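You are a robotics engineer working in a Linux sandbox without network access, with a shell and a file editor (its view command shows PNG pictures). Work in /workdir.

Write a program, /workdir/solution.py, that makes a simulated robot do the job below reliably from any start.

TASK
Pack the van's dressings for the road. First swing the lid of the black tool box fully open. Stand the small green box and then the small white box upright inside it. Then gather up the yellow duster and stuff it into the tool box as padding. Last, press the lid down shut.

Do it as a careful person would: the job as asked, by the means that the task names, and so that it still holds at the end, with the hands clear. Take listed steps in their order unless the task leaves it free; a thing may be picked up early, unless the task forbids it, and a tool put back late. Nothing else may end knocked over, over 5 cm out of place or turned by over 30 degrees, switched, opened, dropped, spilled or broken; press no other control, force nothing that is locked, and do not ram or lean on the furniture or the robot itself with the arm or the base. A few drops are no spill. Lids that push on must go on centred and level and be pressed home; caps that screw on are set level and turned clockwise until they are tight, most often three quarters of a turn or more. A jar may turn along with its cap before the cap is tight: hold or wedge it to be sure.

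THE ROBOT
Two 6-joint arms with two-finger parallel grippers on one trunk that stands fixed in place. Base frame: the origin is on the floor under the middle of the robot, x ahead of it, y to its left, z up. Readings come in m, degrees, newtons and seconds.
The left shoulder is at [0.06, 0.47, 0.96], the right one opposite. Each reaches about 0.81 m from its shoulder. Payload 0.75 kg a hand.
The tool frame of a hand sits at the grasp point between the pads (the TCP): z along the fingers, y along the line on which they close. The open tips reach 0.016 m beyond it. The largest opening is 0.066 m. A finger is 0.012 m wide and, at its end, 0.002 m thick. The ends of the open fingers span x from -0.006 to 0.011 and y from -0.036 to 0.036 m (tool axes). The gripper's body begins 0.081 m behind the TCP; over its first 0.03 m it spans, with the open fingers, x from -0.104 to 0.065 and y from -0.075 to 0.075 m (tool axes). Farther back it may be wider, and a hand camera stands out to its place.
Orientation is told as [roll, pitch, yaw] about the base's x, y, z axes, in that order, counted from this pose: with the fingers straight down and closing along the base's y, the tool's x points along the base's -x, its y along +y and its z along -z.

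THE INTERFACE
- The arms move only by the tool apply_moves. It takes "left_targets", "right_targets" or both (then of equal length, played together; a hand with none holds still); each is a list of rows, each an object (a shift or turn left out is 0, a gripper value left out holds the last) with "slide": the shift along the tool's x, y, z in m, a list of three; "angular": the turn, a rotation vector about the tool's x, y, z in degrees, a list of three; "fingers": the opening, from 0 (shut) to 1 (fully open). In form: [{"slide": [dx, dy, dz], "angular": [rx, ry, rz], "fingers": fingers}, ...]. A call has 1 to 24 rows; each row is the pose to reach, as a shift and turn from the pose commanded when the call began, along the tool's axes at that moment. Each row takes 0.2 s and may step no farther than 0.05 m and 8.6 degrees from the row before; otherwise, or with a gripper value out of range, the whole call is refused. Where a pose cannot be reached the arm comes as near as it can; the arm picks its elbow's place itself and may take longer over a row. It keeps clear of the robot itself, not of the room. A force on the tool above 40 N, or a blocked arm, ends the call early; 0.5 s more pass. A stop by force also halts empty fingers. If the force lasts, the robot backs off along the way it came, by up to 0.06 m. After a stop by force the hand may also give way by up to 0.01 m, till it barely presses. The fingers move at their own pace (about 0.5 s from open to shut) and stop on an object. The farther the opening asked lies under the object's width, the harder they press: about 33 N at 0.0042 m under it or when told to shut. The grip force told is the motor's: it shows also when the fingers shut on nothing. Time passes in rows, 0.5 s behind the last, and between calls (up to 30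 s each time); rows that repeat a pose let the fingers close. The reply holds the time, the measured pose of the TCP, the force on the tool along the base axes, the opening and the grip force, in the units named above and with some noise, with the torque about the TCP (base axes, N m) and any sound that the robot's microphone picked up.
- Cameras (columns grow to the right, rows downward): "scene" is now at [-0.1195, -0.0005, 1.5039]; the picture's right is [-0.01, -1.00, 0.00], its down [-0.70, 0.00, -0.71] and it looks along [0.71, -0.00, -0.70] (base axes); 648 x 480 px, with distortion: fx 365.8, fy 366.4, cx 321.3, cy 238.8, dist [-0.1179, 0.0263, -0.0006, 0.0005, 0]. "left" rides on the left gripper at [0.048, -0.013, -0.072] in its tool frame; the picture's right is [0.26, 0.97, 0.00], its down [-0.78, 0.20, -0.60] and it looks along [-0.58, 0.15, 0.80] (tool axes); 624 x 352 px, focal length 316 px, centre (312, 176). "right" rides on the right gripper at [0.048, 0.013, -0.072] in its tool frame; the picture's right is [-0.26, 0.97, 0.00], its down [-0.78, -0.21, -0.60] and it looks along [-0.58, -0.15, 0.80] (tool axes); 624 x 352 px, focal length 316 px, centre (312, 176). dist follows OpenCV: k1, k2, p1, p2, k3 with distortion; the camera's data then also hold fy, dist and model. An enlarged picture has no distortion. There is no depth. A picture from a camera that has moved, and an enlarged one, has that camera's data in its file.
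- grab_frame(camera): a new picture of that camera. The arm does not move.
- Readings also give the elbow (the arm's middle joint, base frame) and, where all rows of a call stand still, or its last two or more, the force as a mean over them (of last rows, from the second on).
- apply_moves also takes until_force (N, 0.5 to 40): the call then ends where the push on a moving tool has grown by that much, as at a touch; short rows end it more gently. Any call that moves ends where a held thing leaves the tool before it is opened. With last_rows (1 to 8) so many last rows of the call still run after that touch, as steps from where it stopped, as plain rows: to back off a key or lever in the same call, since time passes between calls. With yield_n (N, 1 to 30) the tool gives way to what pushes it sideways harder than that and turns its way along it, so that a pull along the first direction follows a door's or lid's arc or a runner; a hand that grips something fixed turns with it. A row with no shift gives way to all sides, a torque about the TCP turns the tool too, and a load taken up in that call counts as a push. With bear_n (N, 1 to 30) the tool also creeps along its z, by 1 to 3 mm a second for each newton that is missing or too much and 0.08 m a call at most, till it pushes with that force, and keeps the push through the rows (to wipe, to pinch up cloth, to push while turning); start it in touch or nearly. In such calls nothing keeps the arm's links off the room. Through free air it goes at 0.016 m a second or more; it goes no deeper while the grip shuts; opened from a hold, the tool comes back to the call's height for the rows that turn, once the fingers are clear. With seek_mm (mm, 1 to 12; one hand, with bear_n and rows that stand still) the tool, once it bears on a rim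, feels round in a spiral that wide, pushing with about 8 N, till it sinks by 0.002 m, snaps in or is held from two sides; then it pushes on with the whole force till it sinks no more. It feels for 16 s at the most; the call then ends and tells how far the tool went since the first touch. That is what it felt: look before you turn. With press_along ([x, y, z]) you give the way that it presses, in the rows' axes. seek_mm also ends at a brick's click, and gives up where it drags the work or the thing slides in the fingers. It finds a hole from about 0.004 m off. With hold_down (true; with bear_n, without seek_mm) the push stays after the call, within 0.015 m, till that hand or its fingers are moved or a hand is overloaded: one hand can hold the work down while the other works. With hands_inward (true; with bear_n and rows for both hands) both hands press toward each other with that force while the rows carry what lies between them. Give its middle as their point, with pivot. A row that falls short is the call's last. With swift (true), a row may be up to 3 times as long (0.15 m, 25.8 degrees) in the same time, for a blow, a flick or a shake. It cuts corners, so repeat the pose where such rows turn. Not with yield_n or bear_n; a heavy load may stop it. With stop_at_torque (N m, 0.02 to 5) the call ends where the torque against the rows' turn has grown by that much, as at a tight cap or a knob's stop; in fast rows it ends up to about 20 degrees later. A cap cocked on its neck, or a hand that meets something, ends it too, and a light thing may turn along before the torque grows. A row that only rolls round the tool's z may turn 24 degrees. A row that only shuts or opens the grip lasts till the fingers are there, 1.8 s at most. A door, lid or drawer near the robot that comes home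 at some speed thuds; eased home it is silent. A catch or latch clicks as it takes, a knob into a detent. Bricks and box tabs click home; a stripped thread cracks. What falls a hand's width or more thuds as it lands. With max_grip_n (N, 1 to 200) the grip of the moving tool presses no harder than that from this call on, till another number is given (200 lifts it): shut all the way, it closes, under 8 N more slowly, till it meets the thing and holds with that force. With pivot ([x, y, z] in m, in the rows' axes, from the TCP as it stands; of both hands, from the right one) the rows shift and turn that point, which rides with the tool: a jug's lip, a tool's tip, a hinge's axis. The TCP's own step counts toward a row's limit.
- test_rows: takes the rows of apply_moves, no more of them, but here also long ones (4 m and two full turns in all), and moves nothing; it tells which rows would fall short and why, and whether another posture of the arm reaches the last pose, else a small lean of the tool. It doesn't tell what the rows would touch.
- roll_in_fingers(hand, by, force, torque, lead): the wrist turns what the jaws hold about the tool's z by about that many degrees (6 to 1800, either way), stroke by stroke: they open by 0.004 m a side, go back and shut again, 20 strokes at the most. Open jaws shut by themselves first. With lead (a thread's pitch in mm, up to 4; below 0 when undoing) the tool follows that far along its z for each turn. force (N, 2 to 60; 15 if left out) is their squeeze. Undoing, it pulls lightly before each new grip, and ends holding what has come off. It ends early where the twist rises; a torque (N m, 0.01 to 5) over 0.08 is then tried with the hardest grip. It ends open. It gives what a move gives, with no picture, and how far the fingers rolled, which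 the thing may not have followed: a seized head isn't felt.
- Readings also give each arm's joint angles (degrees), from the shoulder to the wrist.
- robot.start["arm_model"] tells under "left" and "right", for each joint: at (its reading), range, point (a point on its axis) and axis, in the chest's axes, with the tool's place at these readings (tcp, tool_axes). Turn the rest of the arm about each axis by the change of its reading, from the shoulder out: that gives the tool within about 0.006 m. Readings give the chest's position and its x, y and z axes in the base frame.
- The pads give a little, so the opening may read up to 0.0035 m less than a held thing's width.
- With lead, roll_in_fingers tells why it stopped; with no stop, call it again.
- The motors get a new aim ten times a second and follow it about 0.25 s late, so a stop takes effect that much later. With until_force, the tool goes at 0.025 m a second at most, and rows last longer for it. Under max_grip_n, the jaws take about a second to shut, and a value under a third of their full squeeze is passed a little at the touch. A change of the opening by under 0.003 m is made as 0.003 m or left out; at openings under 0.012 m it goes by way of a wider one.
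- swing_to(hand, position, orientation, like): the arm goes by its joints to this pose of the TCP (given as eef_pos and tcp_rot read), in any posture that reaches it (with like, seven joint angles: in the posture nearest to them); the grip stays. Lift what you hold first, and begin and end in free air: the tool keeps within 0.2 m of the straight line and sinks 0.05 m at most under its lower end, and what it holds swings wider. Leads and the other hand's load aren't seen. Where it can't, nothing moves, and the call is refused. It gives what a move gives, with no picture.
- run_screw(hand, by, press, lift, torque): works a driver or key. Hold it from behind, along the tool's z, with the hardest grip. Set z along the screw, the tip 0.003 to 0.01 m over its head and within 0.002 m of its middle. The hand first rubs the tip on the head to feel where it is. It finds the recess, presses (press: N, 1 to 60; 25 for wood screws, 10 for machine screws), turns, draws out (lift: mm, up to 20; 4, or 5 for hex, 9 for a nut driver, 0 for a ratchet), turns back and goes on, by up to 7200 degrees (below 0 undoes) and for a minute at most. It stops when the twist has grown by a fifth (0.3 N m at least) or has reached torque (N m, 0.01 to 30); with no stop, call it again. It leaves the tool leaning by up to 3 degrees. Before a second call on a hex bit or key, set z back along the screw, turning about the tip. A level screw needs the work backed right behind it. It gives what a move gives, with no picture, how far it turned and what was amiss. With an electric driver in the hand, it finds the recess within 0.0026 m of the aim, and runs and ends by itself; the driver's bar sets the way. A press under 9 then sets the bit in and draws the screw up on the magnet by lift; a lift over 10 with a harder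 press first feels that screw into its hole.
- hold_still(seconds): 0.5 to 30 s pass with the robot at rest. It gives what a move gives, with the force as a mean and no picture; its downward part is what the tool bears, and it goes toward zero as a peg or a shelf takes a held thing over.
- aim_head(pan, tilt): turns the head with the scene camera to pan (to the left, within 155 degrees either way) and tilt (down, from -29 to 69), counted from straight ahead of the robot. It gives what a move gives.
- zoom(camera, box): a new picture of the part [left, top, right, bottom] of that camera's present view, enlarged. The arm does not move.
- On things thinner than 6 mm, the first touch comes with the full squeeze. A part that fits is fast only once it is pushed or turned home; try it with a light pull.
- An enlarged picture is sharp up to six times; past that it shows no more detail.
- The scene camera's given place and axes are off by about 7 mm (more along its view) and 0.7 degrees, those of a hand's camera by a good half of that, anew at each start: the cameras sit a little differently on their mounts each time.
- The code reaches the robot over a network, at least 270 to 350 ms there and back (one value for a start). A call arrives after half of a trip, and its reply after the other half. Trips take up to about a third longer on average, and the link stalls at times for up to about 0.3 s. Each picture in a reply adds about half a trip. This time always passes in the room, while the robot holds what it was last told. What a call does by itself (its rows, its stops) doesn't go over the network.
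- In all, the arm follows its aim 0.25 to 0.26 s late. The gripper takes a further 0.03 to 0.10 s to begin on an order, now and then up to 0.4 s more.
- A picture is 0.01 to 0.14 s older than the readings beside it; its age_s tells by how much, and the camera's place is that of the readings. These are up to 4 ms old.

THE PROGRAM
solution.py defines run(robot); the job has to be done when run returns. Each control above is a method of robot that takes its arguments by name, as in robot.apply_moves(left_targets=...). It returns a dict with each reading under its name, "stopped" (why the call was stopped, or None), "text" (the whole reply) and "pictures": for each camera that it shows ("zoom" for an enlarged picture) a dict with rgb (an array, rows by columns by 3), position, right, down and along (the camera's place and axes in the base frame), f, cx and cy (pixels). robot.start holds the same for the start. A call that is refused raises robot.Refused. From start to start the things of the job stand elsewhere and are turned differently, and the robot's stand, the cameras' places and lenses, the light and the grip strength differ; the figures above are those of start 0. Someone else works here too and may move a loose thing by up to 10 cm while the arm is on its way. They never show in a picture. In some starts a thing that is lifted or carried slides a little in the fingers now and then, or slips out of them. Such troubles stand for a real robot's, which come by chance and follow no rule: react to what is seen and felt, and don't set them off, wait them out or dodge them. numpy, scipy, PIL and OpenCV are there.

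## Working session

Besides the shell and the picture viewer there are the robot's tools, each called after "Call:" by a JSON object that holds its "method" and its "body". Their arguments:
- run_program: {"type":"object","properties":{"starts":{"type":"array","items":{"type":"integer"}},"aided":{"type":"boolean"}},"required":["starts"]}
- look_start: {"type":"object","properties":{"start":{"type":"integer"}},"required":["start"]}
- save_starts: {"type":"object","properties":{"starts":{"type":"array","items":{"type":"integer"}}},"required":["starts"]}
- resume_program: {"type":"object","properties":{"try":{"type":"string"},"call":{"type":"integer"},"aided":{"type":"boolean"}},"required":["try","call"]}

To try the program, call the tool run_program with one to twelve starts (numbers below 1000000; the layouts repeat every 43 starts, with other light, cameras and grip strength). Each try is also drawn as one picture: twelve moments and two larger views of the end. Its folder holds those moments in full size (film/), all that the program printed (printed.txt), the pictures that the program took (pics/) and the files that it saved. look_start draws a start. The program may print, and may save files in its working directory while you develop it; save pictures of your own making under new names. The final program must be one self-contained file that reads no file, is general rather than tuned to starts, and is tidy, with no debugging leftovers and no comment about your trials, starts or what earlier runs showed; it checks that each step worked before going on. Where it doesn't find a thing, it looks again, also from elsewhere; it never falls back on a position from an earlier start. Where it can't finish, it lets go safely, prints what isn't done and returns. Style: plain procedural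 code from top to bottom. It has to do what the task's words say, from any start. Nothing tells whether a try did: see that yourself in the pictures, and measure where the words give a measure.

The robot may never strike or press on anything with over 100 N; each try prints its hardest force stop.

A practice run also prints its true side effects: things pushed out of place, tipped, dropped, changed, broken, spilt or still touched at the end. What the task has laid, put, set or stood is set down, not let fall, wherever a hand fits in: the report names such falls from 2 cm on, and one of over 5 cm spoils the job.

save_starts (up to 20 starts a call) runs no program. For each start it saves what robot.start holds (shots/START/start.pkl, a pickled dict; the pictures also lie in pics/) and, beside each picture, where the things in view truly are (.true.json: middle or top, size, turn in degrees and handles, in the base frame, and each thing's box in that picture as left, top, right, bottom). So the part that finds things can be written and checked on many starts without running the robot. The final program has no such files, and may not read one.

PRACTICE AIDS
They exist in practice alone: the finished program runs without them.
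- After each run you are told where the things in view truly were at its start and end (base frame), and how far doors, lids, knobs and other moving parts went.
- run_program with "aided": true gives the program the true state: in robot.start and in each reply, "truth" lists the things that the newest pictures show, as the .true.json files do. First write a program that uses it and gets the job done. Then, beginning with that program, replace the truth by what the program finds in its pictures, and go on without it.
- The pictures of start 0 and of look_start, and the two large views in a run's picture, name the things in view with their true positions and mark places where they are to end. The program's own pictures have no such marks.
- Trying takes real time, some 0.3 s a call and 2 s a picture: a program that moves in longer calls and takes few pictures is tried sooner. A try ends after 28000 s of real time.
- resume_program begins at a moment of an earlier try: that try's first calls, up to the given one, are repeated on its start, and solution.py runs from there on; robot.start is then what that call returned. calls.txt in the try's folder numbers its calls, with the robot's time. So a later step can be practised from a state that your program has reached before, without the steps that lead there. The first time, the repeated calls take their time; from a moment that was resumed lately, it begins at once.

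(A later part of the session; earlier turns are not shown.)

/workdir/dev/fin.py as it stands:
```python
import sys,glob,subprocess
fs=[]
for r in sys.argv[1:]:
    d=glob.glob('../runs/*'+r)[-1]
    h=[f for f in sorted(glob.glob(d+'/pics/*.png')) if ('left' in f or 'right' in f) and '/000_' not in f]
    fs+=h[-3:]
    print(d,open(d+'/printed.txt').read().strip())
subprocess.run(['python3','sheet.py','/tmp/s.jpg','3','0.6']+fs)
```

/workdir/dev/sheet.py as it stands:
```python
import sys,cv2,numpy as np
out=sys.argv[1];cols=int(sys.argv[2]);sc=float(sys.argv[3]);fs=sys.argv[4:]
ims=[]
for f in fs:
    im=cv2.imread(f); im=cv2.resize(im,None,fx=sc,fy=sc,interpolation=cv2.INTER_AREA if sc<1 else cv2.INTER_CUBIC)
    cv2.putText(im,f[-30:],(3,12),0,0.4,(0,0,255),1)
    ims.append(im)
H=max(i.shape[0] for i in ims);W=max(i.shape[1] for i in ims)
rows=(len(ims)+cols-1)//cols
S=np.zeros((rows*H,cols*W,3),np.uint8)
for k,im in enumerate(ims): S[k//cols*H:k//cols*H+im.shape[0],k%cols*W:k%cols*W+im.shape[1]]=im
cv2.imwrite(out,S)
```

Call:
{"method": "run_program", "body": {"starts": [466,467,468,469,470,471,472,9001,23457,77003,314159,650012]}}

```text
start 466: the program ran to its end; ended at 475 s after 176 calls; force stops 0; side effects: none; picture: runs/042_start466/film.png
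truly, at the start (base frame, m): tool box lid middle [0.367, -0.159, 1.12], turned to 68.0 degrees (shut 0.0, open 105.0); bandage box middle [0.272, -0.34, 0.912], turned 82.0 degrees; tool box top [0.365, -0.054, 0.884], turned -179.0 degrees; gauze box middle [0.343, -0.308, 0.92], turned -81.0 degrees; van duster middle [0.373, 0.4, 0.881], its own corners [[0.184, 0.496, 0.882], [0.196, 0.294, 0.881], [0.554, 0.31, 0.881], [0.543, 0.512, 0.881]], 100% lying open; tool box middle [0.365, -0.054, 0.941], turned -179.0 degrees; loading list board middle [0.541, 0.45, 1.242], turned -90.0 degrees; gate key middle [0.541, -0.355, 1.25], turned -90.0 degrees; torch middle [0.32, 0.6, 0.902], turned -70.0 degrees; daily check board middle [0.541, 0.65, 1.242], turned -90.0 degrees; kiosk key middle [0.541, -0.28, 1.25], turned -90.0 degrees; cleaning list board middle [0.541, 0.25, 1.242], turned -90.0 degrees; ramp key middle [0.541, -0.205, 1.25], turned -90.0 degrees
truly, at the end (base frame, m): tool box lid middle [0.365, -0.053, 1.047], turned to -0.0 degrees (shut 0.0, open 105.0); gauze box middle [0.367, -0.024, 0.924], turned 94.0 degrees; van duster middle [0.443, -0.04, 0.907], its own corners [[0.447, 0.016, 0.886], [0.398, -0.013, 0.888], [0.457, -0.071, 0.889], [0.505, -0.054, 0.886]], 19% lying open; tool box middle [0.365, -0.054, 0.941], turned -179.0 degrees; loading list board middle [0.541, 0.45, 1.242], turned -90.0 degrees; gate key middle [0.541, -0.355, 1.25], turned -90.0 degrees; torch middle [0.32, 0.6, 0.902], turned -70.0 degrees; daily check board middle [0.541, 0.65, 1.242], turned -90.0 degrees; kiosk key middle [0.541, -0.279, 1.25], turned -85.0 degrees; cleaning list board middle [0.541, 0.25, 1.242], turned -90.0 degrees; ramp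 key middle [0.54, -0.204, 1.25], turned -89.0 degrees
truly, parts that move: tool box lid turns from 0 (shut) to 105 (open) degrees: 68 at the start, -0 to 105 on the way, -0 at the end

start 467: the program ran to its end; ended at 386 s after 155 calls; force stops 0; side effects: none; picture: runs/042_start467/film.png
truly, at the start (base frame, m): tool box lid middle [0.514, 0.04, 1.12], turned to 68.0 degrees (shut 0.0, open 105.0); bandage box middle [0.374, -0.267, 0.912], turned -71.0 degrees; tool box top [0.411, 0.064, 0.884], turned -103.0 degrees; gauze box middle [0.359, -0.382, 0.92], turned -107.0 degrees; van duster middle [0.473, 0.4, 0.881], its own corners [[0.284, 0.496, 0.882], [0.296, 0.294, 0.881], [0.654, 0.31, 0.881], [0.643, 0.512, 0.881]], 100% lying open; tool box middle [0.411, 0.064, 0.941], turned -103.0 degrees; torch middle [0.42, 0.6, 0.902], turned -70.0 degrees; loading list board middle [0.641, 0.45, 1.242], turned -90.0 degrees; gate key middle [0.641, -0.355, 1.25], turned -90.0 degrees; kiosk key middle [0.641, -0.28, 1.25], turned -90.0 degrees; daily check board middle [0.641, 0.65, 1.242], turned -90.0 degrees; cleaning list board middle [0.641, 0.25, 1.242], turned -90.0 degrees; ramp key middle [0.641, -0.205, 1.25], turned -90.0 degrees
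truly, at the end (base frame, m): tool box lid middle [0.409, 0.064, 1.047], turned to -0.0 degrees (shut 0.0, open 105.0); tool box top [0.41, 0.064, 0.884], turned -103.0 degrees; gauze box middle [0.413, 0.014, 0.924], turned 46.0 degrees; van duster middle [0.41, 0.133, 0.908], its own corners [[0.49, 0.215, 0.892], [0.374, 0.205, 0.889], [0.413, 0.156, 0.885], [0.363, 0.066, 0.888]], 25% lying open; tool box middle [0.41, 0.064, 0.941], turned -103.0 degrees; torch middle [0.42, 0.6, 0.902], turned -70.0 degrees; loading list board middle [0.641, 0.45, 1.242], turned -90.0 degrees; gate key middle [0.641, -0.355, 1.25], turned -90.0 degrees; kiosk key middle [0.641, -0.28, 1.25], turned -90.0 degrees; daily check board middle [0.641, 0.65, 1.242], turned -90.0 degrees; cleaning list board middle [0.651, 0.25, 1.242], turned -82.0 degrees; ramp key middle [0.641, -0.205, 1.25], turned -90.0 degrees
truly, parts that move: tool box lid turns from 0 (shut) to 105 (open) degrees: 68 at the start, -0 to 105 on the way, -0 at the end

start 468: the program ran to its end; ended at 421 s after 179 calls; force stops 0; side effects: none; picture: runs/042_start468/film.png
truly, at the start (base frame, m): tool box lid middle [0.517, 0.094, 1.12], turned to 68.0 degrees (shut 0.0, open 105.0); bandage box middle [0.381, -0.193, 0.912], turned -178.0 degrees; tool box top [0.412, 0.105, 0.884], turned -96.0 degrees; gauze box middle [0.397, -0.329, 0.92], turned 172.0 degrees; van duster middle [0.473, 0.45, 0.881], its own corners [[0.284, 0.546, 0.882], [0.296, 0.344, 0.881], [0.654, 0.36, 0.881], [0.643, 0.562, 0.881]], 100% lying open; tool box middle [0.412, 0.105, 0.941], turned -96.0 degrees; torch middle [0.42, 0.65, 0.902], turned -70.0 degrees; loading list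 board middle [0.641, 0.5, 1.242], turned -90.0 degrees; gate key middle [0.641, -0.305, 1.25], turned -90.0 degrees; cleaning list board middle [0.641, 0.3, 1.242], turned -90.0 degrees; daily check board middle [0.641, 0.7, 1.242], turned -90.0 degrees; kiosk key middle [0.641, -0.23, 1.25], turned -90.0 degrees
truly, at the end (base frame, m): tool box lid middle [0.409, 0.107, 1.047], turned to -0.0 degrees (shut 0.0, open 105.0); bandage box middle [0.419, 0.231, 0.916], turned 84.0 degrees; tool box top [0.41, 0.107, 0.884], turned -96.0 degrees; gauze box middle [0.429, 0.132, 0.924], turned -53.0 degrees; van duster middle [0.387, 0.014, 0.901], its own corners [[0.444, 0.06, 0.886], [0.347, 0.063, 0.885], [0.371, -0.027, 0.885], [0.366, -0.005, 0.887]], 26% lying open; tool box middle [0.41, 0.107, 0.941], turned -96.0 degrees; torch middle [0.42, 0.65, 0.902], turned -70.0 degrees; loading list board middle [0.641, 0.5, 1.242], turned -90.0 degrees; gate key middle [0.641, -0.305, 1.25], turned -90.0 degrees; cleaning list board middle [0.659, 0.3, 1.242], turned -91.0 degrees; daily check board middle [0.641, 0.7, 1.242], turned -90.0 degrees; kiosk key middle [0.641, -0.23, 1.25], turned -90.0 degrees
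truly, parts that move: tool box lid turns from 0 (shut) to 105 (open) degrees: 68 at the start, -0 to 105 on the way, -0 at the end

start 469: the program ran to its end; ended at 284 s after 115 calls; force stops 0; side effects: none; picture: runs/042_start469/film.png
truly, at the start (base frame, m): tool box lid middle [0.373, 0.052, 1.12], turned to 68.0 degrees (shut 0.0, open 105.0); bandage box middle [0.431, -0.264, 0.912], turned -156.0 degrees; gauze box middle [0.356, -0.369, 0.92], turned -132.0 degrees; van duster middle [0.473, 0.4, 0.881], its own corners [[0.284, 0.496, 0.882], [0.296, 0.294, 0.881], [0.654, 0.31, 0.881], [0.643, 0.512, 0.881]], 100% lying open; tool box middle [0.477, 0.036, 0.941], turned 81.0 degrees; torch middle [0.42, 0.6, 0.902], turned -70.0 degrees; loading list board middle [0.641, 0.45, 1.242], turned -90.0 degrees; gate key middle [0.641, -0.355, 1.25], turned -90.0 degrees; daily check board middle [0.641, 0.65, 1.242], turned -90.0 degrees; kiosk key middle [0.641, -0.28, 1.25], turned -90.0 degrees; cleaning list board middle [0.641, 0.25, 1.242], turned -90.0 degrees; ramp key middle [0.641, -0.205, 1.25], turned -90.0 degrees
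truly, at the end (base frame, m): tool box lid middle [0.478, 0.036, 1.047], turned to -0.0 degrees (shut 0.0, open 105.0); bandage box middle [0.455, -0.085, 0.916], turned 79.0 degrees; tool box top [0.477, 0.036, 0.884], turned 81.0 degrees; gauze box middle [0.483, 0.017, 0.924], turned -115.0 degrees; van duster middle [0.485, 0.126, 0.914], its own corners [[0.447, 0.179, 0.885], [0.42, 0.103, 0.887], [0.476, 0.073, 0.885], [0.526, 0.175, 0.885]], 24% lying open; tool box middle [0.477, 0.036, 0.941], turned 81.0 degrees; torch middle [0.42, 0.6, 0.902], turned -70.0 degrees; loading list board middle [0.641, 0.45, 1.242], turned -90.0 degrees; gate key middle [0.641, -0.355, 1.25], turned -90.0 degrees; daily check board middle [0.641, 0.65, 1.242], turned -90.0 degrees; kiosk key middle [0.641, -0.28, 1.25], turned -90.0 degrees; cleaning list board middle [0.641, 0.25, 1.242], turned -90.0 degrees; ramp key middle [0.641, -0.205, 1.25], turned -90.0 degrees
truly, parts that move: tool box lid turns from 0 (shut) to 105 (open) degrees: 68 at the start, -0 to 105 on the way, -0 at the end

start 470: the program ran to its end; ended at 361 s after 146 calls; force stops 1, the hardest at 40 N; side effects: none; picture: runs/042_start470/film.png
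truly, at the start (base frame, m): tool box lid middle [0.378, 0.092, 1.12], turned to 68.0 degrees (shut 0.0, open 105.0); bandage box middle [0.324, -0.232, 0.912], turned 106.0 degrees; gauze box middle [0.432, -0.203, 0.92], turned -38.0 degrees; van duster middle [0.473, 0.45, 0.881], its own corners [[0.284, 0.546, 0.882], [0.296, 0.344, 0.881], [0.654, 0.36, 0.881], [0.643, 0.562, 0.881]], 100% lying open; tool box middle [0.483, 0.096, 0.941], turned 92.0 degrees; torch middle [0.42, 0.65, 0.902], turned -70.0 degrees; loading list board middle [0.641, 0.5, 1.242], turned -90.0 degrees; gate key middle [0.641, -0.305, 1.25], turned -90.0 degrees; cleaning list board middle [0.641, 0.3, 1.242], turned -90.0 degrees; daily check board middle [0.641, 0.7, 1.242], turned -90.0 degrees; kiosk key middle [0.641, -0.23, 1.25], turned -90.0 degrees
truly, at the end (base frame, m): tool box lid middle [0.484, 0.096, 1.047], turned to -0.0 degrees (shut 0.0, open 105.0); bandage box middle [0.497, 0.036, 0.916], turned 78.0 degrees; gauze box middle [0.459, 0.159, 0.924], turned 81.0 degrees; van duster middle [0.479, 0.155, 0.954], its own corners [[0.496, 0.172, 0.897], [0.449, 0.183, 0.97], [0.48, 0.153, 0.923], [0.441, 0.117, 0.885]], 15% lying open; tool box middle [0.483, 0.096, 0.941], turned 92.0 degrees; torch middle [0.42, 0.65, 0.902], turned -70.0 degrees; loading list board middle [0.641, 0.5, 1.242], turned -90.0 degrees; gate key middle [0.641, -0.305, 1.25], turned -90.0 degrees; cleaning list board middle [0.641, 0.3, 1.242], turned -90.0 degrees; kiosk key middle [0.641, -0.23, 1.25], turned -90.0 degrees; daily check board middle [0.641, 0.7, 1.242], turned -90.0 degrees
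truly, parts that move: tool box lid turns from 0 (shut) to 105 (open) degrees: 68 at the start, -0 to 105 on the way, -0 at the end

start 471: the program ran to its end; ended at 438 s after 176 calls; force stops 0; side effects: none; picture: runs/042_start471/film.png
truly, at the start (base frame, m): tool box lid middle [0.46, -0.088, 1.12], turned to 68.0 degrees (shut 0.0, open 105.0); bandage box middle [0.424, -0.259, 0.912], turned 84.0 degrees; tool box top [0.458, 0.017, 0.884], turned -179.0 degrees; gauze box middle [0.384, -0.364, 0.92], turned 0.0 degrees; van duster middle [0.473, 0.4, 0.881], its own corners [[0.284, 0.496, 0.882], [0.296, 0.294, 0.881], [0.654, 0.31, 0.881], [0.643, 0.512, 0.881]], 100% lying open; tool box middle [0.458, 0.017, 0.941], turned -179.0 degrees; torch middle [0.42, 0.6, 0.902], turned -70.0 degrees; loading list board middle [0.641, 0.45, 1.242], turned -90.0 degrees; gate key middle [0.641, -0.355, 1.25], turned -90.0 degrees; daily check board middle [0.641, 0.65, 1.242], turned -90.0 degrees; kiosk key middle [0.641, -0.28, 1.25], turned -90.0 degrees; cleaning list board middle [0.641, 0.25, 1.242], turned -90.0 degrees; ramp key middle [0.641, -0.205, 1.25], turned -90.0 degrees
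truly, at the end (base frame, m): tool box lid middle [0.458, 0.018, 1.047], turned to -0.0 degrees (shut 0.0, open 105.0); bandage box middle [0.372, 0.006, 0.916], turned -57.0 degrees; gauze box middle [0.476, 0.005, 0.924], turned 136.0 degrees; van duster middle [0.57, 0.034, 0.902], its own corners [[0.594, 0.005, 0.885], [0.502, 0.054, 0.885], [0.493, 0.05, 0.886], [0.557, -0.06, 0.885]], 26% lying open; tool box middle [0.458, 0.017, 0.941], turned -179.0 degrees; torch middle [0.42, 0.6, 0.902], turned -70.0 degrees; loading list board middle [0.641, 0.45, 1.242], turned -90.0 degrees; gate key middle [0.641, -0.355, 1.25], turned -90.0 degrees; daily check board middle [0.641, 0.65, 1.242], turned -90.0 degrees; kiosk key middle [0.641, -0.28, 1.25], turned -90.0 degrees; cleaning list board middle [0.641, 0.25, 1.242], turned -90.0 degrees; ramp key middle [0.641, -0.205, 1.25], turned -90.0 degrees
truly, parts that move: tool box lid turns from 0 (shut) to 105 (open) degrees: 68 at the start, -0 to 105 on the way, -0 at the end

start 472: the program ran to its end; ended at 402 s after 157 calls; force stops 0; side effects: none; picture: runs/042_start472/film.png
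truly, at the start (base frame, m): tool box lid middle [0.514, 0.07, 1.12], turned to 68.0 degrees (shut 0.0, open 105.0); bandage box middle [0.283, -0.256, 0.912], turned -102.0 degrees; tool box top [0.409, 0.07, 0.884], turned -90.0 degrees; gauze box middle [0.387, -0.307, 0.92], turned -63.0 degrees; van duster middle [0.423, 0.45, 0.881], its own corners [[0.234, 0.546, 0.882], [0.246, 0.344, 0.881], [0.604, 0.36, 0.881], [0.593, 0.562, 0.881]], 100% lying open; tool box middle [0.409, 0.07, 0.941], turned -90.0 degrees; loading list board middle [0.591, 0.5, 1.242], turned -90.0 degrees; torch middle [0.37, 0.65, 0.902], turned -70.0 degrees; gate key middle [0.591, -0.305, 1.25], turned -90.0 degrees; cleaning list board middle [0.591, 0.3, 1.242], turned -90.0 degrees; daily check board middle [0.591, 0.7, 1.242], turned -90.0 degrees; kiosk key middle [0.591, -0.23, 1.25], turned -90.0 degrees; ramp key middle [0.591, -0.155, 1.25], turned -90.0 degrees
truly, at the end (base frame, m): tool box lid middle [0.406, 0.068, 1.047], turned to -0.0 degrees (shut 0.0, open 105.0); bandage box middle [0.387, 0.174, 0.916], turned 119.0 degrees; tool box top [0.407, 0.068, 0.884], turned -91.0 degrees; gauze box middle [0.417, 0.001, 0.924], turned -106.0 degrees; van duster middle [0.396, 0.095, 0.906], its own corners [[0.412, 0.144, 0.885], [0.364, 0.164, 0.885], [0.341, 0.06, 0.886], [0.454, 0.116, 0.885]], 23% lying open; tool box middle [0.407, 0.068, 0.941], turned -91.0 degrees; loading list board middle [0.591, 0.5, 1.242], turned -90.0 degrees; torch middle [0.37, 0.65, 0.902], turned -70.0 degrees; gate key middle [0.591, -0.305, 1.25], turned -90.0 degrees; cleaning list board middle [0.614, 0.3, 1.242], turned -90.0 degrees; daily check board middle [0.591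, 0.7, 1.242], turned -90.0 degrees; kiosk key middle [0.591, -0.23, 1.25], turned -90.0 degrees; ramp key middle [0.591, -0.155, 1.25], turned -90.0 degrees
truly, parts that move: tool box lid turns from 0 (shut) to 105 (open) degrees: 68 at the start, -0 to 103.8 on the way, -0 at the end

start 9001: the program ran to its end; ended at 362 s after 147 calls; force stops 0; side effects: none; picture: runs/042_start9001/film.png
truly, at the start (base frame, m): tool box lid middle [0.325, 0.041, 1.12], turned to 68.0 degrees (shut 0.0, open 105.0); bandage box middle [0.318, -0.285, 0.912], turned -95.0 degrees; gauze box middle [0.444, -0.364, 0.92], turned 60.0 degrees; van duster middle [0.473, 0.4, 0.881], its own corners [[0.284, 0.496, 0.882], [0.296, 0.294, 0.881], [0.654, 0.31, 0.881], [0.643, 0.512, 0.881]], 100% lying open; tool box middle [0.43, 0.045, 0.941], turned 92.0 degrees; torch middle [0.42, 0.6, 0.902], turned -70.0 degrees; loading list board middle [0.641, 0.45, 1.242], turned -90.0 degrees; gate key middle [0.641, -0.355, 1.25], turned -90.0 degrees; daily check board middle [0.641, 0.65, 1.242], turned -90.0 degrees; kiosk key middle [0.641, -0.28, 1.25], turned -90.0 degrees; cleaning list board middle [0.641, 0.25, 1.242], turned -90.0 degrees; ramp key middle [0.641, -0.205, 1.25], turned -90.0 degrees
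truly, at the end (base frame, m): tool box lid middle [0.432, 0.045, 1.047], turned to -0.0 degrees (shut 0.0, open 105.0); bandage box middle [0.423, 0.177, 0.916], turned 110.0 degrees; tool box top [0.431, 0.045, 0.884], turned 92.0 degrees; gauze box middle [0.446, -0.01, 0.924], turned 79.0 degrees; van duster middle [0.427, 0.086, 0.91], its own corners [[0.453, 0.178, 0.893], [0.45, 0.105, 0.899], [0.416, 0.106, 0.887], [0.419, 0.041, 0.885]], 18% lying open; tool box middle [0.431, 0.045, 0.941], turned 92.0 degrees; torch middle [0.42, 0.6, 0.902], turned -70.0 degrees; loading list board middle [0.641, 0.45, 1.242], turned -90.0 degrees; gate key middle [0.641, -0.355, 1.25], turned -90.0 degrees; daily check board middle [0.641, 0.65, 1.242], turned -90.0 degrees; kiosk key middle [0.641, -0.28, 1.25], turned -90.0 degrees; cleaning list board middle [0.641, 0.25, 1.242], turned -90.0 degrees; ramp key middle [0.641, -0.205, 1.25], turned -90.0 degrees
truly, parts that move: tool box lid turns from 0 (shut) to 105 (open) degrees: 68 at the start, -0 to 105 on the way, -0 at the end

start 23457: the program ran to its end; ended at 435 s after 174 calls; force stops 0; side effects: none; picture: runs/042_start23457/film.png
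truly, at the start (base frame, m): tool box lid middle [0.447, -0.062, 1.12], turned to 68.0 degrees (shut 0.0, open 105.0); bandage box middle [0.445, -0.318, 0.912], turned -154.0 degrees; tool box top [0.449, 0.043, 0.884], turned 179.0 degrees; gauze box middle [0.402, -0.398, 0.92], turned 92.0 degrees; van duster middle [0.473, 0.35, 0.881], its own corners [[0.284, 0.446, 0.882], [0.296, 0.244, 0.881], [0.654, 0.26, 0.881], [0.643, 0.462, 0.881]], 100% lying open; tool box middle [0.449, 0.043, 0.941], turned 179.0 degrees; torch middle [0.42, 0.55, 0.902], turned -70.0 degrees; gate key middle [0.641, -0.405, 1.25], turned -90.0 degrees; loading list board middle [0.641, 0.4, 1.242], turned -90.0 degrees; kiosk key middle [0.641, -0.33, 1.25], turned -90.0 degrees; daily check board middle [0.641, 0.6, 1.242], turned -90.0 degrees; ramp key middle [0.641, -0.255, 1.25], turned -90.0 degrees; cleaning list board middle [0.641, 0.2, 1.242], turned -90.0 degrees
truly, at the end (base frame, m): tool box lid middle [0.449, 0.045, 1.047], turned to -0.0 degrees (shut 0.0, open 105.0); bandage box middle [0.314, 0.029, 0.916], turned -151.0 degrees; tool box top [0.449, 0.044, 0.884], turned 179.0 degrees; gauze box middle [0.405, 0.083, 0.924], turned 89.0 degrees; van duster middle [0.527, 0.05, 0.907], its own corners [[0.501, 0.102, 0.885], [0.53, 0.031, 0.885], [0.52, -0.034, 0.887], [0.553, 0.116, 0.886]], 23% lying open; tool box middle [0.449, 0.044, 0.941], turned 179.0 degrees; torch middle [0.42, 0.55, 0.902], turned -70.0 degrees; gate key middle [0.641, -0.405, 1.25], turned -90.0 degrees; loading list board middle [0.641, 0.4, 1.242], turned -90.0 degrees; kiosk key middle [0.641, -0.33, 1.25], turned -90.0 degrees; daily check board middle [0.641, 0.6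, 1.242], turned -90.0 degrees; ramp key middle [0.641, -0.255, 1.25], turned -90.0 degrees; cleaning list board middle [0.641, 0.2, 1.242], turned -90.0 degrees
truly, parts that move: tool box lid turns from 0 (shut) to 105 (open) degrees: 68 at the start, -0 to 105 on the way, -0 at the end

start 77003: the program ran to its end; ended at 464 s after 183 calls; force stops 0; side effects: none; picture: runs/042_start77003/film.png
truly, at the start (base frame, m): tool box lid middle [0.513, 0.181, 1.12], turned to 68.0 degrees (shut 0.0, open 105.0); bandage box middle [0.5, -0.172, 0.912], turned 11.0 degrees; tool box top [0.496, 0.077, 0.884], turned -9.0 degrees; gauze box middle [0.422, -0.256, 0.92], turned -46.0 degrees; van duster middle [0.523, 0.45, 0.881], its own corners [[0.334, 0.546, 0.882], [0.346, 0.344, 0.881], [0.704, 0.36, 0.881], [0.693, 0.562, 0.881]], 100% lying open; tool box middle [0.496, 0.077, 0.941], turned -9.0 degrees; torch middle [0.47, 0.65, 0.902], turned -70.0 degrees; loading list board middle [0.691, 0.5, 1.242], turned -90.0 degrees; gate key middle [0.691, -0.305, 1.25], turned -90.0 degrees; cleaning list board middle [0.691, 0.3, 1.242], turned -90.0 degrees
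truly, at the end (base frame, m): tool box lid middle [0.495, 0.076, 1.047], turned to -0.0 degrees (shut 0.0, open 105.0); bandage box middle [0.411, 0.078, 0.916], turned 128.0 degrees; gauze box middle [0.504, 0.103, 0.924], turned -171.0 degrees; van duster middle [0.582, 0.064, 0.903], its own corners [[0.603, 0.069, 0.885], [0.555, 0.134, 0.899], [0.593, 0.107, 0.885], [0.515, 0.024, 0.885]], 26% lying open; tool box middle [0.495, 0.077, 0.941], turned -9.0 degrees; torch middle [0.47, 0.65, 0.902], turned -70.0 degrees; loading list board middle [0.691, 0.5, 1.242], turned -90.0 degrees; gate key middle [0.691, -0.305, 1.25], turned -90.0 degrees; cleaning list board middle [0.69, 0.299, 1.242], turned -73.0 degrees
truly, parts that move: tool box lid turns from 0 (shut) to 105 (open) degrees: 68 at the start, -0 to 105 on the way, -0 at the end

start 314159: the program ran to its end; ended at 399 s after 159 calls; force stops 0; side effects: none; picture: runs/042_start314159/film.png
truly, at the start (base frame, m): tool box lid middle [0.389, -0.006, 1.12], turned to 68.0 degrees (shut 0.0, open 105.0); bandage box middle [0.512, -0.235, 0.912], turned 176.0 degrees; gauze box middle [0.382, -0.324, 0.92], turned 174.0 degrees; van duster middle [0.523, 0.35, 0.881], its own corners [[0.334, 0.446, 0.882], [0.346, 0.244, 0.881], [0.704, 0.26, 0.881], [0.693, 0.462, 0.881]], 100% lying open; tool box middle [0.491, 0.019, 0.941], turned 104.0 degrees; torch middle [0.47, 0.55, 0.902], turned -70.0 degrees; gate key middle [0.691, -0.405, 1.25], turned -90.0 degrees; loading list board middle [0.691, 0.4, 1.242], turned -90.0 degrees; kiosk key middle [0.691, -0.33, 1.25], turned -90.0 degrees; daily check board middle [0.691, 0.6, 1.242], turned -90.0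 degrees
truly, at the end (base frame, m): tool box lid middle [0.492, 0.019, 1.047], turned to -0.0 degrees (shut 0.0, open 105.0); bandage box middle [0.484, 0.081, 0.916], turned -30.0 degrees; tool box top [0.491, 0.019, 0.884], turned 104.0 degrees; gauze box middle [0.511, -0.08, 0.924], turned 88.0 degrees; van duster middle [0.473, 0.011, 0.91], its own corners [[0.468, 0.067, 0.885], [0.482, 0.014, 0.885], [0.451, 0.027, 0.886], [0.535, -0.045, 0.885]], 18% lying open; tool box middle [0.491, 0.019, 0.941], turned 104.0 degrees; torch middle [0.47, 0.55, 0.902], turned -70.0 degrees; gate key middle [0.691, -0.405, 1.25], turned -90.0 degrees; loading list board middle [0.691, 0.4, 1.242], turned -90.0 degrees; kiosk key middle [0.691, -0.33, 1.25], turned -90.0 degrees; daily check board middle [0.691, 0.6, 1.242], turned -90.0 degrees
truly, parts that move: tool box lid turns from 0 (shut) to 105 (open) degrees: 68 at the start, -0 to 105 on the way, -0 at the end

start 650012: the program ran to its end; ended at 318 s after 124 calls; force stops 0; side effects: none; picture: runs/042_start650012/film.png
truly, at the start (base frame, m): tool box lid middle [0.315, 0.089, 1.12], turned to 68.0 degrees (shut 0.0, open 105.0); bandage box middle [0.38, -0.198, 0.912], turned 7.0 degrees; gauze box middle [0.382, -0.296, 0.92], turned -108.0 degrees; van duster middle [0.423, 0.4, 0.881], its own corners [[0.234, 0.496, 0.882], [0.246, 0.294, 0.881], [0.604, 0.31, 0.881], [0.593, 0.512, 0.881]], 100% lying open; tool box middle [0.417, 0.065, 0.941], turned 77.0 degrees; torch middle [0.37, 0.6, 0.902], turned -70.0 degrees; loading list board middle [0.591, 0.45, 1.242], turned -90.0 degrees; gate key middle [0.591, -0.355, 1.25], turned -90.0 degrees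; daily check board middle [0.591, 0.65, 1.242], turned -90.0 degrees; kiosk key middle [0.591, -0.28, 1.25], turned -90.0 degrees; cleaning list board middle [0.591, 0.25, 1.242], turned -90.0 degrees; ramp key middle [0.591, -0.205, 1.25], turned -90.0 degrees
truly, at the end (base frame, m): tool box lid middle [0.419, 0.065, 1.047], turned to -0.0 degrees (shut 0.0, open 105.0); bandage box middle [0.375, 0.023, 0.916], turned 22.0 degrees; gauze box middle [0.389, -0.058, 0.924], turned 75.0 degrees; van duster middle [0.402, 0.104, 0.911], its own corners [[0.476, 0.153, 0.886], [0.471, 0.092, 0.886], [0.413, 0.114, 0.885], [0.414, 0.054, 0.885]], 20% lying open; tool box middle [0.418, 0.065, 0.941], turned 77.0 degrees; torch middle [0.37, 0.6, 0.902], turned -70.0 degrees; loading list board middle [0.591, 0.45, 1.242], turned -90.0 degrees; gate key middle [0.591, -0.355, 1.25], turned -90.0 degrees; daily check board middle [0.591, 0.65, 1.242], turned -90.0 degrees; kiosk key middle [0.591, -0.28, 1.25], turned -90.0 degrees; cleaning list board middle [0.591, 0.25, 1.242], turned -90.0 degrees; ramp key middle [0.591, -0.205, 1.25], turned -90.0 degrees
truly, parts that move: tool box lid turns from 0 (shut) to 105 (open) degrees: 68 at the start, -0 to 105 on the way, -0 at the end
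```

```bash
cd /workdir; for d in runs/042_*; do s=$(cat $d/printed.txt); [ -n "$s" ] && echo "$d: $s"; done; echo checked; cd dev; python3 fin.py 042_start466 042_start467 042_start470; cat ../runs/042_start470/calls.txt | cut -c1-200 | head -160
```

```text
checked
../runs/042_start466 
../runs/042_start467 
../runs/042_start470 
1 0.9 s swing_to
2 2.0 s swing_to
3 3.6 s aim_head
4 4.0 s grab_frame
5 6.2 s aim_head
6 6.5 s grab_frame
7 8.0 s zoom
8 9.1 s zoom
9 10.8 s zoom
10 14.5 s apply_moves
11 19.2 s apply_moves
12 20.5 s apply_moves
13 24.8 s apply_moves
14 27.2 s apply_moves
15 33.0 s apply_moves
16 34.1 s apply_moves
17 34.5 s zoom
18 35.5 s zoom
19 36.5 s zoom
20 38.4 s zoom
21 39.4 s zoom
22 57.6 s apply_moves
23 58.0 s grab_frame
24 61.2 s apply_moves
25 62.4 s apply_moves
26 64.1 s apply_moves
27 65.8 s apply_moves
28 67.5 s apply_moves
29 69.2 s apply_moves
30 71.7 s apply_moves
31 73.1 s apply_moves
32 79.0 s apply_moves
33 84.5 s apply_moves
34 86.3 s apply_moves
35 87.4 s swing_to
36 89.2 s apply_moves
37 91.1 s apply_moves
38 94.4 s apply_moves
39 97.6 s apply_moves
40 98.7 s swing_to
41 101.0 s apply_moves
42 103.4 s apply_moves
43 108.4 s apply_moves
44 108.7 s zoom
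45 109.7 s zoom
46 113.1 s apply_moves
47 118.1 s apply_moves
48 118.4 s grab_frame
49 124.5 s apply_moves
50 124.8 s grab_frame
51 127.6 s apply_moves
52 128.9 s apply_moves
53 130.4 s apply_moves
54 131.9 s apply_moves
55 133.3 s apply_moves
56 134.8 s apply_moves
57 136.1 s apply_moves
58 138.6 s apply_moves
59 140.1 s apply_moves
60 146.1 s apply_moves
61 149.6 s apply_moves
62 151.4 s apply_moves
63 153.0 s apply_moves
64 156.2 s apply_moves
65 159.5 s apply_moves
66 162.8 s apply_moves
67 163.8 s swing_to
68 166.1 s apply_moves
69 168.2 s apply_moves
70 173.3 s apply_moves
71 173.7 s zoom
72 174.7 s zoom
73 178.6 s apply_moves
74 184.6 s apply_moves
75 188.0 s apply_moves
76 189.3 s apply_moves
77 190.6 s apply_moves
78 190.9 s grab_frame
79 194.4 s apply_moves
80 196.1 s apply_moves
81 197.8 s apply_moves
82 199.4 s apply_moves
83 201.0 s apply_moves
84 203.4 s apply_moves
85 205.0 s apply_moves
86 211.1 s apply_moves
87 215.7 s apply_moves
88 217.0 s apply_moves
89 219.1 s apply_moves
90 220.7 s apply_moves
91 224.0 s apply_moves
92 227.2 s apply_moves
93 228.3 s swing_to
94 229.7 s apply_moves
95 231.8 s apply_moves
96 237.5 s apply_moves
97 238.5 s apply_moves
98 238.8 s zoom
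99 239.8 s zoom
100 242.9 s apply_moves
101 246.8 s apply_moves
102 247.2 s grab_frame
103 252.4 s apply_moves
104 252.7 s zoom
105 253.7 s grab_frame
106 257.2 s apply_moves
107 258.4 s apply_moves
108 260.1 s apply_moves
109 262.9 s apply_moves
110 264.6 s apply_moves
111 266.2 s apply_moves
112 267.9 s apply_moves
113 274.9 s apply_moves
114 276.0 s swing_to
115 277.4 s apply_moves
116 281.9 s apply_moves
117 287.2 s apply_moves
118 289.1 s hold_still
119 293.7 s apply_moves
120 295.1 s apply_moves
121 298.4 s apply_moves
122 302.9 s apply_moves
123 303.2 s zoom
124 304.2 s grab_frame
125 304.7 s zoom
126 306.4 s apply_moves
127 311.9 s apply_moves
128 313.1 s apply_moves
129 313.4 s grab_frame
130 318.3 s apply_moves
131 318.6 s grab_frame
132 322.1 s apply_moves
133 322.4 s zoom
134 325.1 s apply_moves
135 329.9 s apply_moves
136 331.1 s apply_moves
137 336.9 s apply_moves
138 338.3 s apply_moves
139 342.6 s apply_moves
140 342.9 s zoom
141 347.2 s apply_moves
142 349.4 s apply_moves
143 353.9 s apply_moves
144 355.0 s swing_to
145 357.3 s apply_moves
146 361.0 s apply_moves
```

View /tmp/s.jpg

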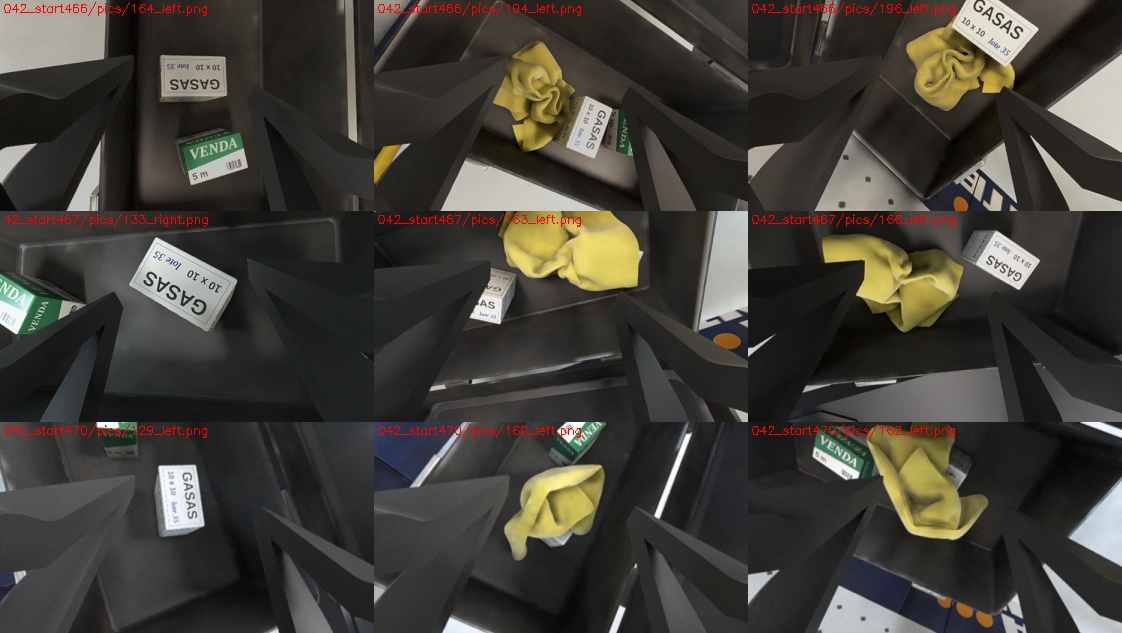

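View /workdir/runs/042_start470/film.png

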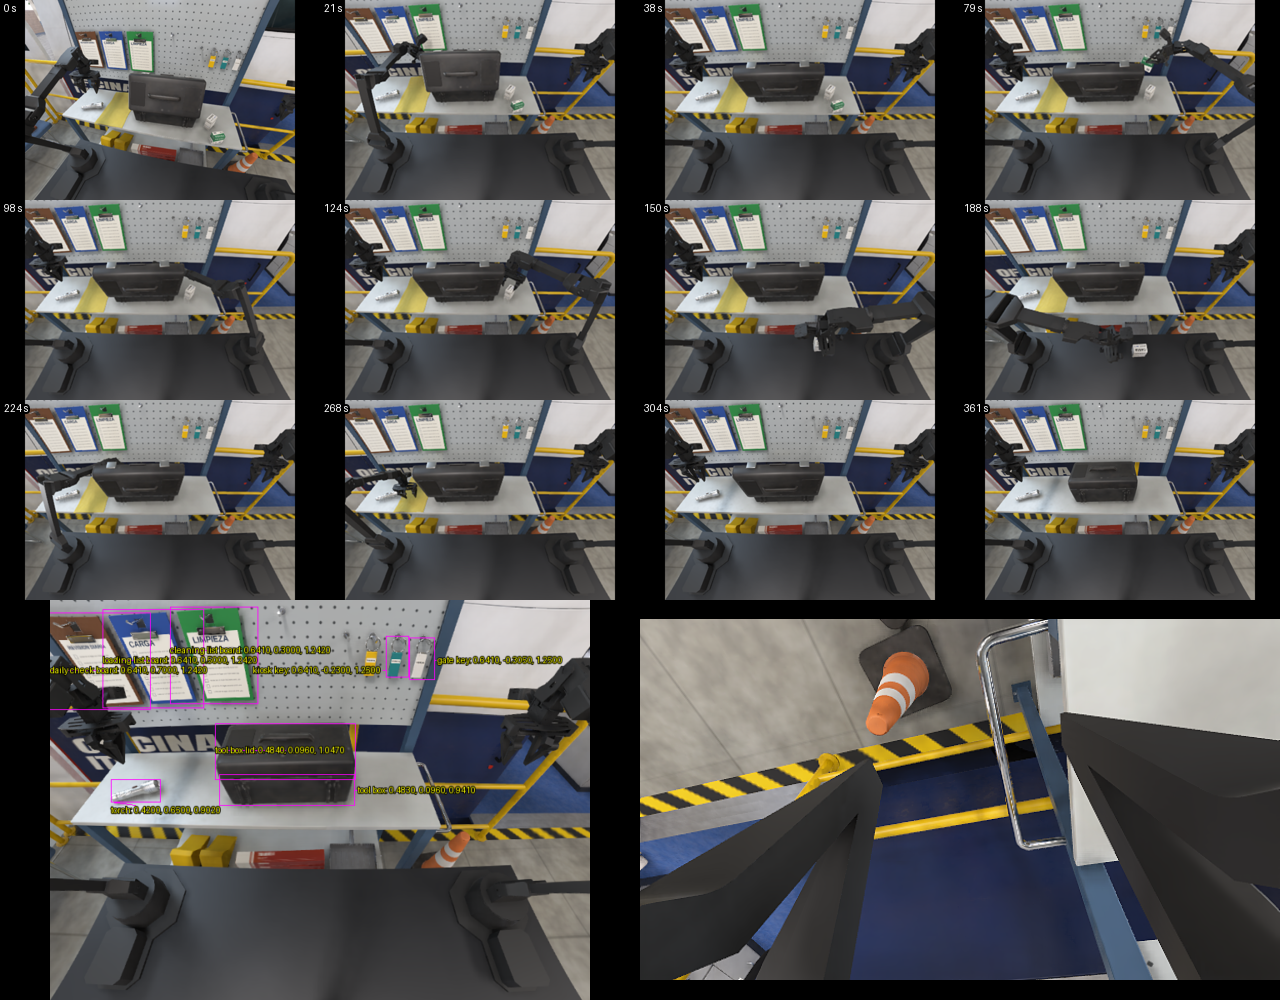

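```bash
cd /workdir; ls runs/042_start470 runs/042_start470/film; ls runs/042_start470/pics | tr '\n' ' '; echo; ls src dev; wc -l src/*
```

```text
runs/042_start470:
calls.txt
film
film.png
pics
printed.txt
solution.py

runs/042_start470/film:
00_0s.png
01_21s.png
02_38s.png
03_79s.png
04_98s.png
05_124s.png
06_150s.png
07_188s.png
08_224s.png
09_268s.png
10_304s.png
11_361s.png
000_left.json 000_left.png 000_right.json 000_right.png 000_scene.json 000_scene.png 004_scene.json 004_scene.png 006_scene.json 006_scene.png 007_zoom.json 007_zoom.png 008_zoom.json 008_zoom.png 009_zoom.json 009_zoom.png 021_zoom.json 021_zoom.png 022_zoom.json 022_zoom.png 023_zoom.json 023_zoom.png 024_zoom.json 024_zoom.png 026_zoom.json 026_zoom.png 029_right.json 029_right.png 057_zoom.json 057_zoom.png 058_zoom.json 058_zoom.png 063_right.json 063_right.png 066_right.json 066_right.png 092_zoom.json 092_zoom.png 093_zoom.json 093_zoom.png 101_left.json 101_left.png 125_zoom.json 125_zoom.png 126_zoom.json 126_zoom.png 129_left.json 129_left.png 132_zoom.json 132_zoom.png 133_scene.json 133_scene.png 154_zoom.json 154_zoom.png 155_scene.json 155_scene.png 156_zoom.json 156_zoom.png 160_left.json 160_left.png 162_left.json 162_left.png 165_zoom.json 165_zoom.png 173_zoom.json 173_zoom.png 
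dev:
a.jpg
aided.py
al.py
base0.py
brd.py
brd2.py
cloth.py
data.py
dbg.py
dusterlooks.py
e1.py
e2.py
e3.py
e4.py
e5.py
e6.py
e7.py
edit.py
exp1.py
exp2.py
exp3.py
exp4.py
exp5.py
exp6.py
f1.py
f10.py
f11.py
f12.py
f13.py
f14.py
f2.py
f3.py
f4.py
f5.py
f6.py
f7.py
f8.py
f9.py
fin.py
gaps.py
gl.py
k1.py
k2.py
k3.py
k4.py
k5.py
kin0.py
lagw.py
lay.py
lidonly.py
lint.py
m1.py
m2.py
m3.py
m4.py
m5.py
m6.py
m7.py
m8.py
mk.sh
n1.py
n2.py
n3.py
n4.py
n5.py
n6.py
noduster.py
o1.txt
o2.txt
opt.py
p1.py
p10.py
p11.py
p12.py
p13.py
p14.py
p15.py
p16.py
p2.py
p3.py
p4.py
p5.py
p6.py
p7.py
p8.py
p9.py
picks.py
pinch.py
pk.py
q1.py
q2.py
q3.py
q4.py
q5.py
q6.py
r1.py
r2.py
r3.py
r4.py
r5.py
rel.py
rep.py
rep2.py
s1.jpg
s2.jpg
s3.jpg
sheet.py
showlog.py
st.py
summ.py
t1.py
t2.py
t3.py
t4.py
t5.py
t6.py
t7.py
t8.py
var_box.py
var_boxmore.py
var_c1.py
var_cover.py
var_cover2.py
var_gap.py
var_mix.py
var_more.py
var_ring.py
var_sharp.py
var_via.py
wrap.py
z1.py
z2.py

src:
a_head.py
b_geom.py
c_path.py
d_move.py
e_plan.py
f_see.py
g_steps.py
   54 src/a_head.py
  236 src/b_geom.py
   68 src/c_path.py
  157 src/d_move.py
  349 src/e_plan.py
  431 src/f_see.py
  429 src/g_steps.py
 1724 total
```

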